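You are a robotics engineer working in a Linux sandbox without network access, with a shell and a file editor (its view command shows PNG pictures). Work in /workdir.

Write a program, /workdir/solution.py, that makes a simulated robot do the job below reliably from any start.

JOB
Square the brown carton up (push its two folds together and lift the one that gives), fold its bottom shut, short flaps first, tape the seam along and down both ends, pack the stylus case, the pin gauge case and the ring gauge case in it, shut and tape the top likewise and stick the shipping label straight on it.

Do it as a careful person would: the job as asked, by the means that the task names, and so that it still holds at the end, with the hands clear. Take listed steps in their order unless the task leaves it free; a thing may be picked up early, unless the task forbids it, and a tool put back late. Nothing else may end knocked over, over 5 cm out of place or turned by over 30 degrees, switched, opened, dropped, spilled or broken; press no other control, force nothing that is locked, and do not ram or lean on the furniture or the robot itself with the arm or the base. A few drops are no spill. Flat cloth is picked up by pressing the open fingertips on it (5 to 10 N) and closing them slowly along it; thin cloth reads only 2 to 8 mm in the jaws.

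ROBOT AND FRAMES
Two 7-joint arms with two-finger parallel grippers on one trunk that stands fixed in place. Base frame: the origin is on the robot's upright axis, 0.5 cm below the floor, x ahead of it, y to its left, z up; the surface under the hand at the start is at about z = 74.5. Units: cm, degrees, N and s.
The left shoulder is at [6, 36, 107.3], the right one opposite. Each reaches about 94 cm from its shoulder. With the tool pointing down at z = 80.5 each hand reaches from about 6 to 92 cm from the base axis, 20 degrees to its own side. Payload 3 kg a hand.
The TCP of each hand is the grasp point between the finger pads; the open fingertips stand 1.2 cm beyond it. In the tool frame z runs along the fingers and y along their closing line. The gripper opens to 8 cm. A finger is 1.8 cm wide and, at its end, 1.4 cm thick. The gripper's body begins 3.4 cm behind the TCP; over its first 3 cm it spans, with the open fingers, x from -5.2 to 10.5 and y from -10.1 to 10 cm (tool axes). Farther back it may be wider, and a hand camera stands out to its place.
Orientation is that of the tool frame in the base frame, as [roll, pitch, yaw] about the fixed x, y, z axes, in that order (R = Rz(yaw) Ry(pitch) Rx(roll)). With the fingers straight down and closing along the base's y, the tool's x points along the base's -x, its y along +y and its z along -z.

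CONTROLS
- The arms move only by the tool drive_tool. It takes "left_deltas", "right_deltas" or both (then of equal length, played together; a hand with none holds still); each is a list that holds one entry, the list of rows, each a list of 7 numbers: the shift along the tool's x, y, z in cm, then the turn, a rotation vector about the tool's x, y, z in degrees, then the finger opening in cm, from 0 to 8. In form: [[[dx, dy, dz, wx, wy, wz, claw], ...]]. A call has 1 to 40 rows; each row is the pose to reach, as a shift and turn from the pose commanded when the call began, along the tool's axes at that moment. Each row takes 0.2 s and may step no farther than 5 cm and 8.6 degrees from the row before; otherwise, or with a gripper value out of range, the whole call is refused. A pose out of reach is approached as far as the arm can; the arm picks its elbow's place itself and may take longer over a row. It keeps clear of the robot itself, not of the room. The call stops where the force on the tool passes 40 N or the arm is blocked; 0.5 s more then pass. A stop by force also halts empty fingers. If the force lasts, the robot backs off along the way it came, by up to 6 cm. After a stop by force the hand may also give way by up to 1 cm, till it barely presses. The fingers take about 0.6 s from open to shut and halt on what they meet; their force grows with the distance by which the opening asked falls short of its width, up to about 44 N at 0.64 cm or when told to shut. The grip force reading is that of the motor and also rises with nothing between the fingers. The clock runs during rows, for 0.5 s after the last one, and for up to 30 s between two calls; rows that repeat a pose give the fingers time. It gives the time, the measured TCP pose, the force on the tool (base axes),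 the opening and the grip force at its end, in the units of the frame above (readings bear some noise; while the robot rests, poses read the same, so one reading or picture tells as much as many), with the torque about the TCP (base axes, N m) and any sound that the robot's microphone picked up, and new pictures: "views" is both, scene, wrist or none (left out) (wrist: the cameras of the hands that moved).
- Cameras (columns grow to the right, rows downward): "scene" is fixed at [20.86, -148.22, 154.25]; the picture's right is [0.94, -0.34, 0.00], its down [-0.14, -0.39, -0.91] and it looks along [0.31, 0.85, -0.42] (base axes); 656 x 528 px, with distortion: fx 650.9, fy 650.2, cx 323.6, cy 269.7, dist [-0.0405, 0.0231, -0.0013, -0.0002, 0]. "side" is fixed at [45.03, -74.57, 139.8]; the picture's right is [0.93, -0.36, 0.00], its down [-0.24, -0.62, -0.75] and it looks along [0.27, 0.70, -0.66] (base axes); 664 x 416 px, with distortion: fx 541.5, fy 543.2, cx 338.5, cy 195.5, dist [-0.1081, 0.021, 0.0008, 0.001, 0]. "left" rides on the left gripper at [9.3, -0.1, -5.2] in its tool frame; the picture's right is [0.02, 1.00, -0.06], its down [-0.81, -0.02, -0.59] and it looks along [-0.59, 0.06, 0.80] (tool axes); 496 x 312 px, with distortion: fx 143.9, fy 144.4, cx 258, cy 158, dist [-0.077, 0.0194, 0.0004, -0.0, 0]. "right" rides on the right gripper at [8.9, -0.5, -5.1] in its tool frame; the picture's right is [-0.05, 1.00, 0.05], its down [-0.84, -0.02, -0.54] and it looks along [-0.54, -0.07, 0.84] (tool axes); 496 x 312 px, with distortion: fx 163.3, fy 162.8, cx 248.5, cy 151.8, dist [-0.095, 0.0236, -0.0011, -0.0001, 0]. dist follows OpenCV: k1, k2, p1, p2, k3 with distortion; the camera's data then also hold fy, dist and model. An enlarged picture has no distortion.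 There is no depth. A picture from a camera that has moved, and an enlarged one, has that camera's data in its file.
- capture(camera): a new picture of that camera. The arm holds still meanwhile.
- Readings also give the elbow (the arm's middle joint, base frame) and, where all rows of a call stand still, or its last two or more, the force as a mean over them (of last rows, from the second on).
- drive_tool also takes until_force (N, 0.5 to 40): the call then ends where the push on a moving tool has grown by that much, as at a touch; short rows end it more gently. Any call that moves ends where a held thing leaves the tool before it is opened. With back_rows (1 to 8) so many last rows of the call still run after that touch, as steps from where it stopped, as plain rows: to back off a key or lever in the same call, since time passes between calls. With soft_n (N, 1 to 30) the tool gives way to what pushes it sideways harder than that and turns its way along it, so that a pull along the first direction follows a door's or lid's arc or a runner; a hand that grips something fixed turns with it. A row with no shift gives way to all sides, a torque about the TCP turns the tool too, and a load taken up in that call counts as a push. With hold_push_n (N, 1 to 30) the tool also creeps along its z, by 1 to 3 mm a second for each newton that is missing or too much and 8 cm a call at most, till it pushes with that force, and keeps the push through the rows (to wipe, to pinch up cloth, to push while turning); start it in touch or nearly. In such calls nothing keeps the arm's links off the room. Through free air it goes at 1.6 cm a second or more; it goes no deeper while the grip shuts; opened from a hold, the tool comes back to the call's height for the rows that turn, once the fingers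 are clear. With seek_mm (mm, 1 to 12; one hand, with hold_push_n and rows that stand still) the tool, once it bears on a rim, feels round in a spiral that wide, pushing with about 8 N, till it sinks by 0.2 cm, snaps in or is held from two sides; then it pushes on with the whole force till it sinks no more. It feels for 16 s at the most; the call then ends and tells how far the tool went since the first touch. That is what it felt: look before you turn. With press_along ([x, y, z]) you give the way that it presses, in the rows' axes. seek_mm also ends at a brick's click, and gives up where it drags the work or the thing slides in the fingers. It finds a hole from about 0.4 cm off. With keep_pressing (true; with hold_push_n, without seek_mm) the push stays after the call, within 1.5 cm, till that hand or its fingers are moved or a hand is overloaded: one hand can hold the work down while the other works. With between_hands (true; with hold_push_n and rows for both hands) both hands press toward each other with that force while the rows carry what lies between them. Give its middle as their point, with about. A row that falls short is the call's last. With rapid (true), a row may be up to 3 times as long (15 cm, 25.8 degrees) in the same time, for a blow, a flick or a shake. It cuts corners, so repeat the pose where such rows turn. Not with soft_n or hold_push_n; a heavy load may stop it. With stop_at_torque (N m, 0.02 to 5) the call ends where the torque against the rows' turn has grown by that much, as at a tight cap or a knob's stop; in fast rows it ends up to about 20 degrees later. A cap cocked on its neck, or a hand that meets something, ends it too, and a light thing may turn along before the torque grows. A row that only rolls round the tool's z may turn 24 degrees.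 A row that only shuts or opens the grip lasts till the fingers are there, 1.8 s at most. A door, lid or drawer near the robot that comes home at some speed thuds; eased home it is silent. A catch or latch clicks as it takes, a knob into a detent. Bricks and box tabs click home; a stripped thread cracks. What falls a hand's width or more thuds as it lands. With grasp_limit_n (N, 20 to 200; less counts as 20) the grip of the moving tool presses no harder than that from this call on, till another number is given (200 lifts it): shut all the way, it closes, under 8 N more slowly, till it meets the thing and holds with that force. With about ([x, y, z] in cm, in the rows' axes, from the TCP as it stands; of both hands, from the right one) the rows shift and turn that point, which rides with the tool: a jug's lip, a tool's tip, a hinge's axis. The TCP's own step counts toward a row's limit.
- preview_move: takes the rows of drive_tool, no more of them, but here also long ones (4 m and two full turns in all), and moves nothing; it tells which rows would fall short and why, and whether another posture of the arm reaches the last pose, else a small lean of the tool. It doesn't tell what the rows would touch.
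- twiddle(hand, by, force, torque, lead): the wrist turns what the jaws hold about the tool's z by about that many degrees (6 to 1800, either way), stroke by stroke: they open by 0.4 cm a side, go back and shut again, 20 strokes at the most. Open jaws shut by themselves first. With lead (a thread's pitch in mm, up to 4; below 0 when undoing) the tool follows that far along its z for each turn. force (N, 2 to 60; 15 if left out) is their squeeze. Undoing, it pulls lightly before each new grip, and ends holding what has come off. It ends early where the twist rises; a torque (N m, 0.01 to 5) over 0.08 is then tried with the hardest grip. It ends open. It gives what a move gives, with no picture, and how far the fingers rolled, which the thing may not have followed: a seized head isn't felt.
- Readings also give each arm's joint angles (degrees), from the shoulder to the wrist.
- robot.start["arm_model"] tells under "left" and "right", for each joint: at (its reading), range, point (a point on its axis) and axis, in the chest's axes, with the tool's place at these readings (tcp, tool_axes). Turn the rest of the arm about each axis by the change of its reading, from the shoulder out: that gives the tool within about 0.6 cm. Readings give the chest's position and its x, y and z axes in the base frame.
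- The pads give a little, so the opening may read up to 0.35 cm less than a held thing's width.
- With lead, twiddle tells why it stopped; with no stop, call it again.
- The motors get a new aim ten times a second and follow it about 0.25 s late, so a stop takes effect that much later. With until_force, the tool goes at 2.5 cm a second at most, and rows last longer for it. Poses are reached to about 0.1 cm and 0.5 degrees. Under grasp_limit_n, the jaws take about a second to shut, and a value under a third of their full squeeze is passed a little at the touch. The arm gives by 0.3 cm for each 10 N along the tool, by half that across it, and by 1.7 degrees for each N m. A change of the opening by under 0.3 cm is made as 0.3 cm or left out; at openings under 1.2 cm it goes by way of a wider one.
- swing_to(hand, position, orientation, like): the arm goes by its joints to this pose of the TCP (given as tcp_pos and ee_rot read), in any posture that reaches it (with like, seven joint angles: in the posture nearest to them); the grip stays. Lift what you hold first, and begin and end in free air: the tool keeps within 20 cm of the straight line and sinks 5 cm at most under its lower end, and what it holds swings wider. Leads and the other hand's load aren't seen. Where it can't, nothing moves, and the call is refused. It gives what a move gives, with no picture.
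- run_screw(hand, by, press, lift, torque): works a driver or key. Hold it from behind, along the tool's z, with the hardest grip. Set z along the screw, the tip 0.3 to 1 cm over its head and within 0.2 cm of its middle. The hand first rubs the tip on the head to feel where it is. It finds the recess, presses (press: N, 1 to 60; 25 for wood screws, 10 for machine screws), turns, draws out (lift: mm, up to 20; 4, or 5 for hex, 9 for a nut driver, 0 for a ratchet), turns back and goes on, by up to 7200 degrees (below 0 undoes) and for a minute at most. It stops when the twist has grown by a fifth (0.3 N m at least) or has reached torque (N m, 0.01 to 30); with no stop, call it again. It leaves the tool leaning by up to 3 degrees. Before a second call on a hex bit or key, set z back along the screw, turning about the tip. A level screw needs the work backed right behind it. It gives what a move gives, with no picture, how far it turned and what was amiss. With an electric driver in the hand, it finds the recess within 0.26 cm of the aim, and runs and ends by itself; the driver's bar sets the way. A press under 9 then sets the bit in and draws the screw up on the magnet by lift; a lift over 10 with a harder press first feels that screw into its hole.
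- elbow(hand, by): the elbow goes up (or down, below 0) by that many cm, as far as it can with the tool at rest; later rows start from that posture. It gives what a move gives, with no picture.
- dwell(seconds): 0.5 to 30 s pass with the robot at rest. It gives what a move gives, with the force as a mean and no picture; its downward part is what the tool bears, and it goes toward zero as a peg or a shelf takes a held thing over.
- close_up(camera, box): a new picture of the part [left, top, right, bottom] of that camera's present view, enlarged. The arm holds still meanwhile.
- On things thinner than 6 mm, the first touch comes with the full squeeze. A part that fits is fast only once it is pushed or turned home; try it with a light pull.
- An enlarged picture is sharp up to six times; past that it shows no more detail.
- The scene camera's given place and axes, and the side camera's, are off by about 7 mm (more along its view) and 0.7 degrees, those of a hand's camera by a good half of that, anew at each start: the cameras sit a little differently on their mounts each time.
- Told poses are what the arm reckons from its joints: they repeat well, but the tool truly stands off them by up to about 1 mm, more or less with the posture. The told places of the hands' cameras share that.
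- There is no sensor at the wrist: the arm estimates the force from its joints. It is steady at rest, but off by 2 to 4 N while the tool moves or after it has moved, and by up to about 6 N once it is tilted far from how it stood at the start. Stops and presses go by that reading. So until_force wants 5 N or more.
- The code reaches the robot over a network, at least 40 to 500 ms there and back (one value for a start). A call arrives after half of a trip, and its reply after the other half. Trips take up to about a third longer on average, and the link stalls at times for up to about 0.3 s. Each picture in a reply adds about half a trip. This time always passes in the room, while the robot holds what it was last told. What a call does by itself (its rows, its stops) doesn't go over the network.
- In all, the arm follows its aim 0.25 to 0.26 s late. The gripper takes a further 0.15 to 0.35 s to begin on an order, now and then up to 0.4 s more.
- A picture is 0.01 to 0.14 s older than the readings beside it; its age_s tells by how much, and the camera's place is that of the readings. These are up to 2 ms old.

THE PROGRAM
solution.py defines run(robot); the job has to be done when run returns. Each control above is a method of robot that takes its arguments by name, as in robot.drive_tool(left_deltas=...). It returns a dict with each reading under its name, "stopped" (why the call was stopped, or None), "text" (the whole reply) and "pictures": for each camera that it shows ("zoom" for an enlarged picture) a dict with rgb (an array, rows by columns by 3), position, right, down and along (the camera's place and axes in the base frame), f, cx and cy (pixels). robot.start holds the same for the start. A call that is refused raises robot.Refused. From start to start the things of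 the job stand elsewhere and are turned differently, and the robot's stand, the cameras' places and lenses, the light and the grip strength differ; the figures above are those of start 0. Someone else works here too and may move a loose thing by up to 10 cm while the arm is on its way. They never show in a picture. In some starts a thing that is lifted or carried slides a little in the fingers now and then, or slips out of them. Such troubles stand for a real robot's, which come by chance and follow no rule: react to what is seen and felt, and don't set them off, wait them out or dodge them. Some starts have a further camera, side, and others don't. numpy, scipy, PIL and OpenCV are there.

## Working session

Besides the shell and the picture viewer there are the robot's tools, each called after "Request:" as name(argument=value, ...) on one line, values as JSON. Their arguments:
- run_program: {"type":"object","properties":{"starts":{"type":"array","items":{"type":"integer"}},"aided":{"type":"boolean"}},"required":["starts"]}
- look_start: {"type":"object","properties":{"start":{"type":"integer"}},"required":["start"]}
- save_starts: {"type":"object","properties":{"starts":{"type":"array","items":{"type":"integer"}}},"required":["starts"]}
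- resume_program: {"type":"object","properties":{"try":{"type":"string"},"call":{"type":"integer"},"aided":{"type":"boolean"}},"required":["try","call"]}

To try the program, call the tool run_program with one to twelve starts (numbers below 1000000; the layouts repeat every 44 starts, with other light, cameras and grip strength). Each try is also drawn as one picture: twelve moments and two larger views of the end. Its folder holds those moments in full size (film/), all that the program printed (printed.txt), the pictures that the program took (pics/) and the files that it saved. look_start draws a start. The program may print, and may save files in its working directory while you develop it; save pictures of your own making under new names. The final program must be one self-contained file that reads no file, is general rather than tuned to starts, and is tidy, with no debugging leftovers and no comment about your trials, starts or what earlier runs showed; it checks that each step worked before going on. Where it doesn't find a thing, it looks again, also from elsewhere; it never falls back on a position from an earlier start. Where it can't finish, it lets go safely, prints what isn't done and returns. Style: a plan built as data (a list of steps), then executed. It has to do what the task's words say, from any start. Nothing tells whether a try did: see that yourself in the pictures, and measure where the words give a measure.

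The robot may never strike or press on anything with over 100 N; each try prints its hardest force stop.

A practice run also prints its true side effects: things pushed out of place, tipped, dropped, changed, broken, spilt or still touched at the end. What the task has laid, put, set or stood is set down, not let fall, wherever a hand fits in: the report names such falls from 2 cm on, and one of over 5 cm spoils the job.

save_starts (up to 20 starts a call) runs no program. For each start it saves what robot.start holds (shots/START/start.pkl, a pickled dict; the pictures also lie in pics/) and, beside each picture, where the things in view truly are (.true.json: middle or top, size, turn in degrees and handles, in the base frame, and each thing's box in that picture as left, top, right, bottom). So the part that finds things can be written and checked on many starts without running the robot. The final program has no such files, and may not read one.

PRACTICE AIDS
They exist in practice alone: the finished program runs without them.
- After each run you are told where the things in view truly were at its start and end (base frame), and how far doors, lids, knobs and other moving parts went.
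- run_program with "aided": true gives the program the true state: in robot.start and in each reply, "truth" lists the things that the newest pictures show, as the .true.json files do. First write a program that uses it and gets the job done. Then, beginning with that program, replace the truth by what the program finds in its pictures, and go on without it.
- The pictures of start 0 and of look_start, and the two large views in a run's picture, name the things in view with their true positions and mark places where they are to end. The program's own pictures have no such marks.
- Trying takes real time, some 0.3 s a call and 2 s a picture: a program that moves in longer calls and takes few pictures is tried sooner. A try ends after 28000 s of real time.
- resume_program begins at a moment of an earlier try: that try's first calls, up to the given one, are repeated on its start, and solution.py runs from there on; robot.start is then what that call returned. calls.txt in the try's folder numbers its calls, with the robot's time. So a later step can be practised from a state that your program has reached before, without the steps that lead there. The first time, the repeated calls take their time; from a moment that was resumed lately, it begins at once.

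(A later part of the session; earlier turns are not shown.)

View /workdir/runs/126_start106/film.png

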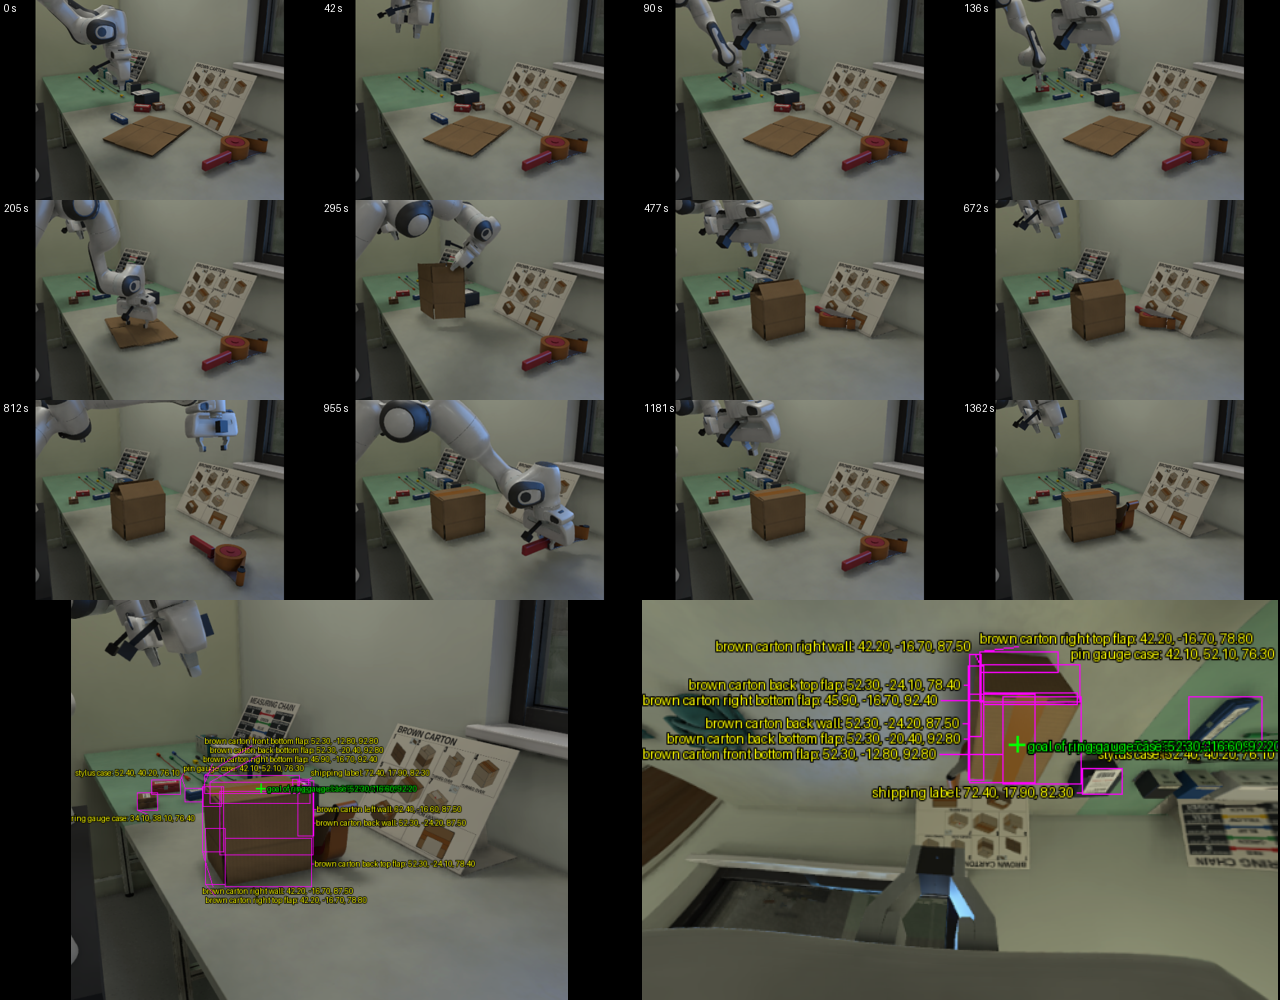

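```bash
cd /workdir && sed -n '88,104p;241,254p' /tmp/l.txt; grep -h ' carton 0' runs/126_start106/log.txt | cut -c1-60; grep '^#41[0-2] ' runs/126_start106/log.txt | cut -c1-330; ls runs/126_start106/fit_*tape* | head -30 | xargs -n1 basename | tr '\n' ' '; sed -n '/^#213/,/^#234/p' runs/126_start106/log.txt | grep 'tape gun'
```

```text
#404 l:[57.1 -9.3 94.3] g=7.0 
#405 l:[57.1 -9.4 94.3] F=[-1 3 7] g=7.0 
#406 l:[57.2 -9.4 94.3] F=[-1 3 12] g=7.0 
#407 l:[57.2 -9.4 94.3] F=[-1 3 17] g=7.0 
#408 r:[ 46.5 -16.9 112.8] F=[ 3 -3 10] g=2.2 heard: rip, rip, rip, rip
#409 r:[ 32.4 -18.3 107 ] e=3.19 g=2.2 q=[-33 -41 26 174 90 106 -12] right hand out of reach, approached as far as the arm can: row 34 (row 34: joint 
!! OutOfReach('a pose is out of reach') ['tape_seam:1946', 'roll:1920', 'move:229', 'follow:237']
#412 l:[57.3 -9.4 94.3] F=[-1 4 17] g=7.0 r:[ 32.4 -18.3 107 ] g=2.2 q=[-33 -42 26 174 90 106 -12] 
#413 l:[56.9 -6.7 96.7] g=7.0 r:[ 32.4 -18.2 109 ] F=[-2 -3 -6] g=2.2 q=[-32 -45 24 173 90 107 -8] 
#414 r:[ 61.8 -45.5 88.9] g=2.2 heard: snap
#415 r:[ 74.4 -57.2 80.4] g=2.2 
#416 r:[ 74.4 -57.2 77.4] g=2.2 TOUCH
#417 r:[ 74.4 -57.2 77.4] g=5.2 
#418 r:[ 73.4 -57.3 83.3] g=5.2 
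#419 r:[ 39.1 -44.3 115.1] g=0.0 
 carton 0.68 56.67 -16.57 6.74 74.75 89.11 85.00 56.39 
== 7 tape the bottom (call 421)
== 7 tape the bottom (call 570)
#571 r:[ 73.9 -57.3 92.3] g=8.0 
 tape gun found 1.74 69.53 -57.95 9.78 74.75 1.00 0.00 
#574 r:[ 74 -57.2 81.3] g=6.0 
#575 r:[ 74.4 -57.1 77.3] g=6.0 
#576 r:[ 74.4 -57.1 77.4] g=2.2 
#577 r:[ 74.4 -57.1 77.4] g=2.2 
#578 r:[ 74.2 -57.2 83.2] F=[-1 -1 -6] g=2.2 
#579 r:[ 75.4 -23.2 103.3] g=0.0 stopped in row 22 (right hand): the held thing left the tool
!! Failed('stopped in row 22 (right hand): the held thing left the tool
#584 r:[ 38.7 -44.6 114.7] g=0.0 
 carton 0.64 52.26 -16.71 -0.91 74.75 89.51 85.00 67.06 
 tape gun found 0.74 65.82 -8.08 287.32 74.75 1.00 2.00 
== end (call 598)
   carton 0.80 56.77 -16.50 5.67 74.75 89.14 85.00 49.63 
   carton 0.85 56.74 -16.35 5.29 74.75 89.12 85.00 51.27 
   carton 0.68 56.67 -16.57 6.74 74.75 89.11 85.00 56.39 
   carton 0.68 56.62 -16.61 7.13 74.75 89.08 85.00 59.78 
   carton 0.66 56.64 -16.75 7.41 74.75 89.00 85.00 60.87 
   carton 0.71 56.65 -16.63 5.87 74.75 89.39 85.00 61.55 
   carton 0.64 52.26 -16.71 -0.91 74.75 89.51 85.00 67.06 
#412 t=910.9 l:[57.3 -9.4 94.3] e=0.96 F=[-1 4 17] g=7.0 r:[ 32.4 -18.3 107 ] e=0.07 F=[-3 -4 -4] g=2.2 q=[-33 -42 26 174 90 106 -12]  
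fit_203_tape.jpg fit_204_tape.jpg fit_205_tape.jpg fit_206_tape.jpg fit_207_tape.jpg fit_208_tape.jpg fit_209_tape.jpg fit_210_tape.jpg fit_211_tape.jpg fit_212_tape.jpg fit_215_tape.jpg fit_216_tape.jpg fit_217_tape.jpg fit_224_tape.jpg fit_225_tape.jpg fit_226_tape.jpg fit_227_tape.jpg fit_228_tape.jpg fit_229_tape.jpg fit_230_tape.jpg fit_231_tape.jpg fit_232_tape.jpg fit_233_tape.jpg fit_236_tape.jpg fit_237_tape.jpg fit_238_tape.jpg fit_245_tape.jpg fit_246_tape.jpg fit_247_tape.jpg fit_248_tape.jpg    tape gun 0.19 83.95 -8.04 273.55 74.75 0.99 0.00 
   tape gun 0.45 83.88 -6.72 273.79 74.75 0.98 0.00 
   tape gun 0.10 81.58 -18.16 427.23 74.75 1.01 0.00 
   tape gun 0.27 81.54 -18.07 429.11 74.75 1.01 0.00 
   tape gun -0.04 78.87 -16.79 411.45 74.75 1.00 1.00 
   tape gun 0.27 78.68 -16.94 412.25 74.75 1.00 1.00 
   tape gun found 0.64 83.88 -6.72 273.79 74.75 0.98 0.00 
   tape gun 0.31 82.97 -8.44 91.41 74.75 0.98 0.00 
   tape gun 0.46 83.54 -8.22 94.22 74.75 0.99 0.00 
   tape gun 0.29 84.21 -14.59 102.38 74.75 0.99 0.00 
   tape gun 0.38 84.42 -14.62 100.68 74.75 1.00 0.00 
   tape gun 0.23 82.93 -10.49 90.01 74.75 0.99 0.00 
   tape gun 0.44 83.62 -8.24 95.32 74.75 0.99 0.00 
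   tape gun 0.18 91.64 -14.69 145.09 74.75 0.99 3.00 
   tape gun 0.26 92.03 -14.78 143.37 74.75 1.00 3.00 
   tape gun 0.15 82.98 -8.20 268.96 74.75 0.98 1.00 
   tape gun 0.32 83.19 -7.57 269.78 74.75 1.00 1.00 
   tape gun found 0.77 83.54 -8.22 94.22 74.75 0.99 0.00 
```

```bash
cd /workdir && cat src/40_find.py
```

```text
# ---------------------------------------------------------------- finding things

AREA = np.stack(np.meshgrid(np.arange(10., 115), np.arange(-100., 80), [0.], indexing='ij'), -1)[:, :, 0]
BENCH_TOP = 74.5  # roughly, until it has been felt


def overhead(views, colour, z):
    """How much each cm of the area has a colour at a height, in the views that show it."""
    weights = [view.read(view.clear, AREA + z * Z) for view in views]
    tints = [view.read(view.tint(colour), AREA + z * Z) for view in views]
    return np.min([np.where(w > .5, t, 1) for t, w in zip(tints, weights)], 0) * (np.max(weights, 0) > .5)


def find_flat_carton(views):
    """The rough values of the flat carton."""
    card = ndimage.uniform_filter(overhead(views, 'card', BENCH_TOP), 17)
    x, y, _ = AREA[np.unravel_index(card.argmax(), card.shape)]
    guesses = [np.array([x, y, 0, BENCH_TOP, length, breadth, 14]) for length, breadth in product((30.5, 33, 35.5), (22.5, 25))]
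    _, values = strongest(search(flat_carton, guess, 'card', views, 9, range(-90, 90, 6), cell=1) for guess in guesses)
    support, values = fit(flat_carton, values, (3, 3, 10, 1.5, 2, 2, 0), 'card', views, (2, 1.6, 1, .6))
    if card.max() < .7 or support < .2:
        raise Failed('the flat carton is not to be seen')
    return values


def read_slots(views, values):
    """The dark slots between the flaps tell the carton's width, and which fold is which."""
    x, y, yaw, z, length, breadth, _ = values
    along = np.arange(-6, 6, .05)
    across = np.r_[np.linspace(1, 5.5, 20) - breadth / 2, breadth / 2 - np.linspace(1, 5.5, 20)]
    points = apply(level(x, y, z + 1.27, yaw), block(along, across, (0,))).reshape(len(along), -1, 3)
    light = sum(view.read(view.light, points).mean(1) for view in views)
    rise = ndimage.gaussian_filter1d(light, 2, order=1)
    dip = np.roll(rise, 7) - np.roll(rise, -7)
    slot = along[np.where(abs(abs(along) - 2.7) < 2, dip, 0).argmin()]
    return np.array([x, y, wrap(yaw + 180 * (slot > 0)), z, length, breadth, length / 2 - abs(slot)])


def calibrate(views, values):
    """Fit the flat carton and the mounts of both cameras to the same pictures."""
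    eyes = list({id(view.eye): view.eye for view in views}.values())

    def shape(all_values):
        for eye, error in zip(eyes, all_values[7:].reshape(-1, 6)):
            eye['mount'] = error.copy()
        for view in views:
            view.mount(view.eye['mount'])
        return flat_carton(all_values[:7])
    start = np.r_[values, np.zeros(6 * len(eyes))]
    slack = [9, 9, 20, 0, 9, 9, 0] + [.8] * 6 * len(eyes)
    support, fitted = fit(shape, start, slack, 'card', views, (2, 1.4, 1, .6, .5, .4))
    shape(fitted)
    return support, fitted[:7]


def clearest(views, place):
    """Of each camera's views the one that shows most of a place's surroundings."""
    around = place + block(range(-8, 9, 2), range(-8, 9, 2), (0, 4))
    ranked = sorted(views, key=lambda view: view.read(view.clear, around).sum())
    return list({id(view.eye): view for view in ranked}.values())


def find_near(kind, values, views, radius):
    """The best match of a thing round a place, as (score, values)."""
    views, colour = clearest(views, values[[0, 1, 3]]), kind.colours[int(values[5])]
    score, values = search(kind.shape, values, colour, views, radius, range(0, symmetry_of(kind, values), 6))
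    support, values = fit(kind.shape, values, [2, 2, 15, 0, .05], colour, views, (1.2, .7, .5))
    return (score + support) / 2, values


def find_fallen(kind, values, views, radius):
    """The best match round a place for each face that a thing may rest on."""
    return [find_near(kind, np.r_[values[:5], face], views, radius) for face in range(len(kind.colours))]


def find_anywhere(kind, views, carton, fallen=False):
    """The matches of a thing on the bare bench round the carton, as (score, values)."""
    z = carton[3]
    seen = np.max([view.read(view.clear, AREA + z * Z) for view in views], 0)
    bare = ndimage.gaussian_filter(overhead(views, 'bench', z), 8) / (ndimage.gaussian_filter(seen, 8) + .05)
    near = ramp(np.linalg.norm(AREA[..., :2] - carton[:2], axis=2), 75 + 25 * fallen, 50)
    blobs = sum(ndimage.gaussian_filter(overhead([view], kind.colours[0], z + 2), 2) for view in views) * ramp(bare, 0, .4) * near
    peaks = blobs * (blobs == ndimage.maximum_filter(blobs, 9))
    size = max(np.abs(np.concatenate(kind.shape(upright_at(0, 0, 0, 0)))).max(), 4)
    matches = []
    for k in np.argsort(-peaks, None)[:int(np.clip(60 / size, 4, 10))]:
        around = kind, upright_at(*AREA.reshape(-1, 3)[k], z), views, size
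        matches += [(score * ramp(bare.flat[k], -.1, .45) * near.flat[k], values)
                    for score, values in (find_fallen(*around) if fallen else [find_near(*around)])]
    return matches


def find_edge(views, carton):
    """The bench's front edge as (normal toward the bench, offset)."""
    ground = AREA + carton[3] * Z
    seen = [ndimage.minimum_filter(view.read(view.clear, ground), 7) > .9 for view in views]
    slopes = [slope(view.read(image, ground)) * sighted[..., None]
              for view, sighted in zip(views, seen) for image in (view.light, view.warm, view.green)]
    best = -np.inf, X, 0
    for yaw in np.arange(-30, 30.1, .5):
        normal = heading(yaw)
        lines = np.int32(np.maximum(ground @ normal, 0) + .5).ravel()
        votes = sum(abs(np.bincount(lines, np.tanh(s @ normal[1::-1] / .08).ravel())) for s in slopes)
        votes = (votes - ndimage.median_filter(votes, 15))[20:int(np.clip(carton[:2] @ normal[:2] - 10, 21, 45))]
        if votes.max() > best[0]:
            best = votes.max(), normal, 20 + votes.argmax()
    return best[1:]


def find_leaflet(views, z):
    """The leaflet stands where its brown drawings agree in two views. Gives its frame and half its width."""
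    sheet = block((0,), np.arange(-75, 50, .5), np.arange(1, 25, .5)).reshape(250, 48, 3)
    drawings = []
    for view in views:
        image = cv2.GaussianBlur(view.warm - view.light / 2, (0, 0), 1.2)
        image = image - cv2.morphologyEx(image, cv2.MORPH_OPEN, np.ones((35, 35)))
        drawings.append(ramp(image, .15, .5) * ramp(view.warm - view.eye['cast'][0], .15, .3))

    def stand(yaw, distance):
        return pose(distance * heading(yaw) + z * Z, rot(Z, yaw) @ rot(Y, 22))

    def seen(plane, points):
        pixels = [view.pixels(view.flat(apply(stand(*plane), points))) for view in views]
        return [(sample(image, at), sample(view.clear, at)) for view, image, at in zip(views, drawings, pixels)]

    def agreement(plane):
        (left, left_clear), (right, right_clear) = seen(plane, sheet[::2, ::2])
        both = left_clear * right_clear
        return (2 * both * left * right).sum() / ((both * (left ** 2 + right ** 2)).sum() + 60)
    plane = max(product(range(-30, 31, 2), range(62, 112)), key=agreement)
    inked = np.max([image * clear for image, clear in seen(plane, sheet)], 0)
    shared = np.min([image * clear for image, clear in seen(plane, sheet)], 0).sum(1)
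    runs, count = ndimage.label(ndimage.binary_closing(inked.sum(1) > 2.5, np.ones(16)))
    if not count or agreement(plane) < .25:
        raise Failed('the leaflet is not to be seen')
    sideways = sheet[runs == 1 + np.bincount(runs, shared)[1:].argmax(), 0, 1]
    return stand(*plane) @ pose(sideways.mean() * Y), 21.5 + abs(np.ptp(sideways) - 36) / 2


def find_clutter(views, z):
    """The cm of the area that show more than plain bench or mat in every view of them."""
    ground = AREA + z * Z
    plain = np.zeros(AREA.shape[:2], bool)
    for view in views:
        images = [view.read(image, ground) for image in (view.light, view.warm, 2 * view.green)]
        marks = sum(abs(image - ndimage.median_filter(image, 9)) for image in images)
        plain |= (marks < .3) & (view.read(view.clear, ground) > .5)
    return ndimage.binary_closing(~plain, np.ones((5, 5)))
```

```bash
cd /workdir && D=runs/126_start106; ls $D/pics | sed -n '14,26p' | tr '\n' ' '; grep -n 'capture' $D/calls.txt | sed -n '/^2[0-3][0-9]:/p' | cut -c1-60 | tr '\n' ' '; sed -n '/^def search/,/^def fit/p' src/30_vision.py; sed -n '/def tint/,/^def /p' src/30_vision.py | head -40; grep -n 'GUN' src/25_shapes.py; sed -n '/^def gun_shape/,/^def /p;/^def tape_gun/,/^def /p' src/25_shapes.py
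```

```text
253_zoom.png 254_zoom.json 254_zoom.png 255_zoom.json 255_zoom.png 256_zoom.json 256_zoom.png 257_zoom.json 257_zoom.png 258_zoom.json 258_zoom.png 259_zoom.json 259_zoom.png 204:204 477.5 s capture 205:205 478.1 s capture 207:207 482.1 s capture 208:208 482.7 s capture 210:210 485.0 s capture 211:211 485.5 s capture 223:223 508.9 s capture 228:228 517.1 s capture 229:229 517.7 s capture 231:231 520.1 s capture 232:232 520.6 s capture def search(shape, start, colour, views, radius, yaws, cell=.5):
    """Slide and turn a shape (x, y, yaw, ...) to where it covers its colour best. Gives (score, values)."""
    points = np.concatenate(shape(start))
    middle = np.array([start[0], start[1], points[:, 2].mean()])
    turned = [np.r_[start[:2], start[2] + yaw, start[3:]] for yaw in yaws]
    steps, scores = int(radius / cell), 0
    for view in views:
        def shadow(body):
            rays = body - view.place
            far = (middle[2] - view.place[2]) / np.minimum(rays[:, 2:], -4)
            return (view.place + rays * far - middle)[:, 1::-1] / cell
        shadows = [[shadow(body) for body in shape(values)] for values in turned]
        half = int(min(max(abs(s).max() for bodies in shadows for s in bodies), 50 / cell)) + 6
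        span = np.arange(-half - steps, half + steps + 1) * cell
        ground = middle + span[:, None, None] * X + span[:, None] * Y
        pixels = view.pixels(view.flat(ground))
        edges = slope(sample(view.contrast(colour), pixels))
        edges /= np.hypot(np.linalg.norm(edges, axis=2, keepdims=True), .07)
        seen = np.dstack([sample(view.tint(colour), pixels) - .5, edges])
        seen = np.float32(seen * ndimage.minimum_filter(sample(view.clear, pixels), 7)[..., None])
        maps = []
        for bodies in shadows:
            inside = np.zeros((2 * half + 1,) * 2, np.float32)
            for body in bodies:
                cv2.fillConvexPoly(inside, cv2.convexHull(np.int32((body + half) * 16)), 1, shift=4)
            around = cv2.dilate(inside, np.ones((7, 7))) - inside
            rim = slope(inside)
            pattern = np.dstack([inside / inside.sum() - around / around.sum(), rim / np.linalg.norm(rim, axis=2).sum()])
            maps.append(cv2.matchTemplate(seen, pattern, cv2.TM_CCORR) / 2)
        scores = scores + np.array(maps) / len(views)
    best, i, j = np.unravel_index(scores.argmax(), scores.shape)
    turned[best][:2] += (i - steps) * cell, (j - steps) * cell
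    return scores.max(), turned[best]


def outline(bodies, view):
    """Points of the bodies' outline in a view, as (corner, next corner, share), and their outward normals."""
    corners = np.concatenate(bodies)
    flat = view.flat(corners)
    first = np.cumsum([0] + [len(body) for body in bodies])
    hulls, marks = [], []
    for k, (low, high) in enumerate(zip(first, first[1:])):
        a = low + cv2.convexHull(np.float32(flat[low:high]), returnPoints=False).ravel()
        b = np.roll(a, -1)
        along = flat[b] - flat[a]
        length = np.linalg.norm(along, axis=1) + 1e-9
        hulls.append((a, b, length, along[:, ::-1] * [1, -1] / length[:, None]))
    pitch = min(np.ptp(flat, axis=0).max(), 2) / 40
    for k, (a, b, length, normal) in enumerate(hulls):
        ends = np.cumsum(length)
        at = np.arange(pitch / 2, ends[-1], pitch)
        edge = np.searchsorted(ends, at)
        marks.append((np.full(len(at), k), a[edge], b[edge], 1 - (ends[edge] - at) / length[edge], normal[edge]))
    owner, a, b, share, normal = map(np.concatenate, zip(*marks))
    share = share[:, None]
    beside = view.flat(corners[a] + share * (corners[b] - corners[a])) + normal * pitch * .7
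    keep = np.ones(len(a), bool)
    for k, (starts, _, _, normals) in enumerate(hulls):
        for probe in (beside, beside - normal * pitch * .65):
            keep &= (owner == k) | ((probe @ normals.T) > (flat[starts] * normals).sum(1)).any(1)
    return a[keep], b[keep], share[keep], normal[keep]


def trace(bodies, view, contrast, span):
    """Look for edges within span of the bodies' outline.

    Gives a function that tells how far other corners leave the outline off those edges, and the number of
    points that were in sight."""
    a, b, share, normal = outline(bodies, view)
    corners = np.concatenate(bodies)
    points = corners[a] + share * (corners[b] - corners[a])
    depth = np.maximum((points - view.place) @ view.axes[:, 2], 1)
    step = np.maximum(span / 10 / depth, .4 / view.picture['f'])[:, None]
    start = view.flat(points)
    pixels = view.pixels(start[:, None] + (step * np.arange(-15, 16))[..., None] * normal[:, None])
    drop = ndimage.gaussian_filter1d(-sample(contrast, pixels), 1.8, order=1)[:, 4:-4] * 4.5
    crest = (drop[:, 1:-1] >= drop[:, :-2]) & (drop[:, 1:-1] > drop[:, 2:])
    worth = crest * np.tanh(drop[:, 1:-1] / .4) * (1 - .4 * np.linspace(-1, 1, 21) ** 2)
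    best = 1 + worth.argmax(1)
    change = sum(ndimage.gaussian_filter1d(sample(plane, pixels), 1.5, order=1) ** 2 for plane in view.planes)
    offset, reach = best - 11., np.maximum(1.5 / view.picture['f'] / step, 2)
    for _ in range(4):
        weight = change * np.exp(-((np.arange(-15, 16) - offset[:, None]) / reach) ** 2 / 2) + 1e-9
        offset = weight @ np.arange(-15, 16) / weight.sum(1)
    sighted = sample(view.clear, pixels).min(1) > .9
    ok = sighted & (worth.max(1) > .25)
    edge = start + normal * step * offset[:, None]
    a, b, share, normal, depth, edge = (v[ok] for v in (a, b, share, normal, depth, edge))

    def misses(moved):
        return ((view.flat(moved[a] + share * (moved[b] - moved[a])) - edge) * normal).sum(1) * depth
    return misses, sighted.sum()


def fit(shape, start, slack, colour, views, spans=(1.6, 1, .6, .4)):
    def tint(self, name):
        return COLOURS[name](*self.hues())[0]

    def contrast(self, name):
        return COLOURS[name](*self.hues())[1]

    def balance(self, points):
        """Take the commonest pale colour at these points of the bench for grey."""
        seen = points[self.read(self.clear, points) > .9]
        hues = np.column_stack([self.read(self.warm, seen), self.read(self.green, seen)])
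        cast = np.median(hues[(abs(hues) < [.55, .2]).all(1)], 0)
        for _ in range(4):
            cast = np.median(hues[(abs(hues - cast) < [.18, .07]).all(1)], 0)
        self.eye['cast'] = cast


def slope(image):
106:GUN_PARTS = HANDLE, ROLL, PLATE, np.r_[drum(*ROLLER[:2], 1.3, (.5, 5.3)), block((15,), (-2.5, 0), (.5, 5.3))]
108:GUN_RESTS = [pose(height * Z, rot(Y, -pitch) @ rot(X, roll)) @ pose(-BUTT[2] * Z)
114:    return rigid(*([apply(rest, part) for part in some] for rest, some in zip(GUN_RESTS, parts)))
125:GUN, FEEDER, PINS, STYLI, RING = 'tape gun', 'label feeder', 'pin gauge case', 'stylus case', 'ring gauge case'
128:    GUN: Kind(gun([HANDLE, HUB], *[GUN_PARTS] * 3), ['red'] + ['orange or shiny'] * 3, 360, gun(*[GUN_PARTS] * 4)),
```

```bash
cd /workdir && D=runs/126_start106; ls $D/fit_2[3-9]*tape* $D/fit_3[0-2]*tape* | xargs -n1 basename | sed 's/fit_//; s/_tape.jpg//' | tr '\n' ' '; ./mont.py 2 0.9 $D/fit_215_tape.jpg $D/fit_224_tape.jpg $D/fit_299_tape.jpg $D/fit_320_tape.jpg; sed -n '96,135p' src/25_shapes.py; sed -n '/^COLOURS/,/^}/p' src/30_vision.py; ls $D/pics | wc -l
```

```text
230 231 232 233 236 237 238 245 246 247 248 249 250 251 252 253 254 257 258 259 266 267 268 269 270 271 272 273 274 275 278 279 280 287 288 289 290 291 292 293 294 295 296 299 300 301 308 309 310 311 312 313 314 315 316 317 320 321     slab = block((-.5, .5), (-.5, .5), (0, 1))
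    return rigid([slab * [length, width, height]], [slab * [length, height, width]])


# The tape gun lies on its side; its x runs from the middle of the handle to the head.
HANDLE = block((-6, 6.8), (-1.1, 1.1), (1.4, 4.4))
ROLL = drum(12.8, 2.7, 5.5, (.5, 5.3))
HUB = drum(12.8, 2.7, 3.7, (5.4,))
BUTT, ROLLER = np.array([[-4.3, 0, 2.9], [23.4, -3.6, 2.9]])
PLATE = np.array([[x, y, z] for x, y in ((5.3, -1.7), (23.2, -4.3), (23.7, -3.4), (15.8, 3.6), (5.3, 3.7)) for z in (0, .3)])
GUN_PARTS = HANDLE, ROLL, PLATE, np.r_[drum(*ROLLER[:2], 1.3, (.5, 5.3)), block((15,), (-2.5, 0), (.5, 5.3))]
UPRIGHT, OVERTURNED, ROLL_UP, ROLL_DOWN = range(4)
GUN_RESTS = [pose(height * Z, rot(Y, -pitch) @ rot(X, roll)) @ pose(-BUTT[2] * Z)
             for roll, pitch, height in ((0, 0, 2.9), (180, 0, 2.8), (90, 7, 1.8), (-90, 22, 3.2))]


def gun(*parts):
    """The gun's shape, of some of its parts for each face that it may rest on."""
    return rigid(*([apply(rest, part) for part in some] for rest, some in zip(GUN_RESTS, parts)))


def gun_grasp(along=5, depth=2.6, droop=8):
    """The right hand's pose on the gun's handle."""
    return pose([along, 0, depth], down(0) @ rot(Y, -droop))


# A thing's shape, its colour for each face that it may rest on, after how many degrees it looks the same again, and
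# the room that it takes up.
Kind = namedtuple('Kind', 'shape colours symmetry bulk')
GUN, FEEDER, PINS, STYLI, RING = 'tape gun', 'label feeder', 'pin gauge case', 'stylus case', 'ring gauge case'
CASES = {STYLI: (10.8, 3.2, 2.55), PINS: (8.4, 4.5, 2.95), RING: (5.3, 5.3, 3.15)}
KINDS = {
    GUN: Kind(gun([HANDLE, HUB], *[GUN_PARTS] * 3), ['red'] + ['orange or shiny'] * 3, 360, gun(*[GUN_PARTS] * 4)),
    FEEDER: Kind(box(11.4, 11.4, 7.4), ['black'], 90, box(13.5, 13.5, 7.6)),
    PINS: Kind(box(*CASES[PINS]), ['red'] * 2, 180, box(*CASES[PINS])),
    STYLI: Kind(box(*CASES[STYLI]), ['blue'] * 2, 180, box(*CASES[STYLI])),
    RING: Kind(box(*CASES[RING]), ['brown'] * 2, 90, box(*CASES[RING])),
}
FEEDER_TOP = 7.55
LABEL = Kind(box(11.4, 7.6, .02), ['white'], 180, None)
COLOURS = {
    'card': lambda warm, green, light: (ramp(warm, .3, .5) * ramp(green, -.25, -.15), warm),
    'brown': lambda warm, green, light: (ramp(warm - 2 * green, .25, .5) * ramp(green, -.3, -.2), warm - 2.5 * green - .8 * light),
    'red': lambda warm, green, light: (ramp(green, -.1, -.22), -2.5 * green),
    'blue': lambda warm, green, light: (ramp(warm, -.2, -.4) * ramp(green, .25, .15), -1.2 * warm - .6 * light),
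    'black': lambda warm, green, light: (ramp(light, -.8, -1.2) * ramp(abs(warm + .1), .6, .4), -.8 * light),
    'white': lambda warm, green, light: (ramp(light, -.9, -.5) * ramp(warm, .4, .25), .8 * light - warm),
    'bench': lambda warm, green, light: (ramp(abs(warm + .05), .25, .17) * ramp(abs(green), .1, .05) * ramp(light, -1.3, -1), None),
    'orange or shiny': lambda warm, green, light: (ramp(glow := np.maximum(warm - green, light - np.median(light)), .4, .7), glow),
}
336
```

View /tmp/m.png

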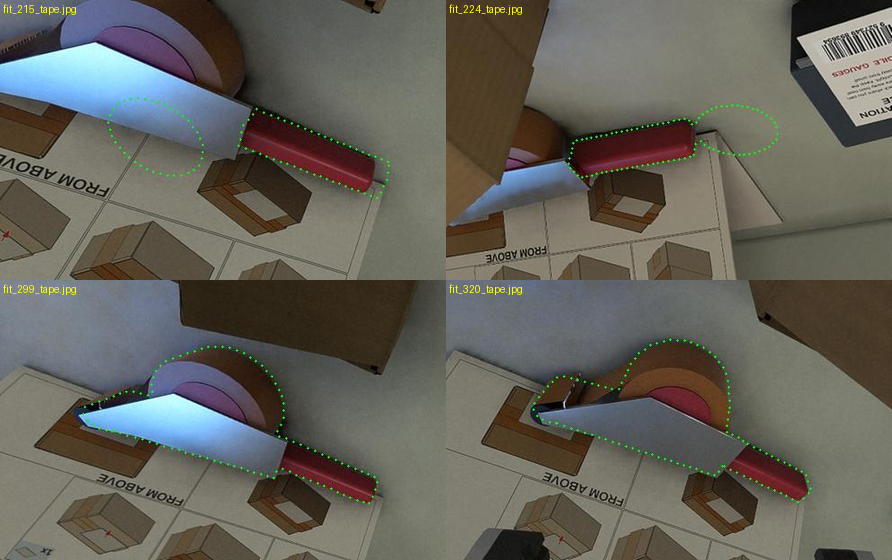

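```bash
cd /workdir && for d in runs/11[7-9]_* runs/12*; do grep -B2 'right hand): the held thing left' $d/log.txt | grep '^#' | sed -E 's/ l:\[[^]]*\] e=[0-9.]* F=\[[^]]*\] g=[0-9.]*//; s/e=0\.[0-9]* //g; s/ +/ /g; s/\(right hand.*//; s/ el=\[[^]]*\]//g' | grep -B1 'g=[01]\.[0-9].*stopped' | sed "s|^|$(basename $d) |" | cut -c1-130; done; grep -n '^def change' -A8 src/25_shapes.py; sed -n '199p' runs/124_start106/calls.txt; grep '^#38[01] ' runs/126_start106/log.txt | cut -c1-20
```

```text
117_start9 #347 t=841.3 r:[ 75.5 -49.1 82.1] F=[-1 1 -5] g=2.2 
117_start9 #348 t=843.0 r:[ 67.6 -49.1 90.1] F=[-2 -0 -0] g=1.2 heard: thud | stopped in row 6 
117_start9 #381 t=914.0 r:[ 56.4 -47.3 111.3] F=[-1 1 -5] g=2.2 
117_start9 #382 t=919.5 r:[ 60.4 -32.8 116.4] e=4.21 F=[-2 -0 1] g=0.0 heard: thud | stopped in row 25 
117_start9 --
117_start9 #400 t=946.8 r:[ 65.8 -44.9 90.1] F=[-1 -2 -6] g=2.2 
117_start9 #401 t=951.6 r:[ 63.4 -30.6 110.6] e=10.50 F=[-0 -5 1] g=0.0 heard: thud | stopped in row 22 
120_start15 #294 t=578.2 
120_start15 #295 t=581.3 r:[ 70.1 -27.7 112.7] e=40.48 F=[-1 1 1] g=0.0 heard: thud | stopped in row 12 
120_start18 #193 t=393.8 r:[ 66.3 -57.1 91.4] F=[-2 0 -1] g=2.2 
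120_start18 #194 t=397.4 r:[ 64.5 -46 116.2] e=19.41 F=[ 2 -1 1] g=0.0 heard: thud, thud | stopped in row 15 
120_start18 --
120_start18 #258 t=528.9 r:[ 38.2 -18 114.4] F=[0 0 0] g=2.2 
120_start18 #259 t=533.1 r:[ 65.1 -27.4 121.9] F=[0 0 4] g=0.0 heard: thud | stopped in row 15 
120_start22 #174 t=411.3 r:[ 50.7 -46.6 90 ] F=[ 2 0 -3] g=2.2 
120_start22 #175 t=414.6 r:[ 54.5 -38.4 111.4] e=20.07 F=[1 1 1] g=0.0 heard: thud | stopped in row 12 
121_start30 #635 t=1482.0 r:[ 53.9 -15.8 101.5] F=[ 0 0 -3] g=2.2 TOUCH
121_start30 #636 t=1486.0 r:[ 56.6 -33.1 95.4] e=21.40 F=[0 0 0] g=0.0 stopped in row 17 
122_start44 #277 t=502.5 r:[ 80 -56.6 87 ] F=[ 1 0 -6] g=2.2 
122_start44 #278 t=504.2 r:[ 80 -56.6 89 ] F=[-0 0 -1] g=0.4 stopped in row 5 
123_start59 #242 t=488.1 
123_start59 #243 t=494.5 r:[ 54.3 -28.6 93.3] e=27.98 F=[-2 1 -2] g=0.0 stopped in row 29 
123_start59 --
123_start59 #491 t=1086.8 r:[ 65.1 -2.2 105.3] F=[-2 -1 -8] g=2.2 
123_start59 #492 t=1093.1 r:[ 75.2 -34.3 90.5] e=17.88 F=[-2 0 -1] g=0.0 heard: rip | stopped in row 30 
124_start105 #182 t=432.2 r:[ 75.8 -57.9 82.5] F=[-2 0 -5] g=2.2 
124_start105 #183 t=434.2 r:[ 76.3 -52.7 84.9] e=42.20 F=[-2 0 -2] g=0.0 stopped in row 5 
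124_start105 --
124_start105 #401 t=1066.7 r:[ 75.8 -57.7 76.5] F=[-3 2 -2] g=2.2 
124_start105 #402 t=1068.5 r:[ 75.6 -57.8 82.4] F=[-2 2 -1] g=0.0 stopped in row 4 
124_start106 #198 t=462.0 r:[ 74.5 -57.1 83.4] F=[ 0 0 -4] g=2.2 
124_start106 #199 t=467.4 r:[ 75.5 -22.8 103.2] F=[-1 -4 0] g=1.1 stopped in row 22 
126_start106 #350 t=765.9 r:[ 71.9 -58.1 107.6] F=[-1 -1 -6] g=2.2 
126_start106 #351 t=770.8 r:[ 84.9 -59.8 106.4] F=[-2 -1 -1] g=0.0 stopped in row 20 
126_start106 --
126_start106 #578 t=1320.8 r:[ 74.2 -57.2 83.2] F=[-1 -1 -6] g=2.2 
126_start106 #579 t=1326.2 r:[ 75.4 -23.2 103.3] F=[-2 -3 -0] g=0.0 stopped in row 22 
142:def change(name, before, after):
143-    """How far a thing is from lying as it did."""
144-    x, y, yaw, _, _, face = after - before
145-    return np.linalg.norm([x, y, wrap(yaw, symmetry_of(KINDS[name], after)) / 6, 4 * bool(face)])
146-
147-
148-def measures(name, values):
149-    """The length, width and height of a case as it lies, or those of the gun's handle."""
150-    return np.ptp(KINDS[name].shape(np.r_[0, 0, 0, 0, values[4:]])[0], axis=0)
199 467.4 s drive_tool
#380 t=835.0 r:[ 72.
#381 t=840.4 r:[ 75.
```

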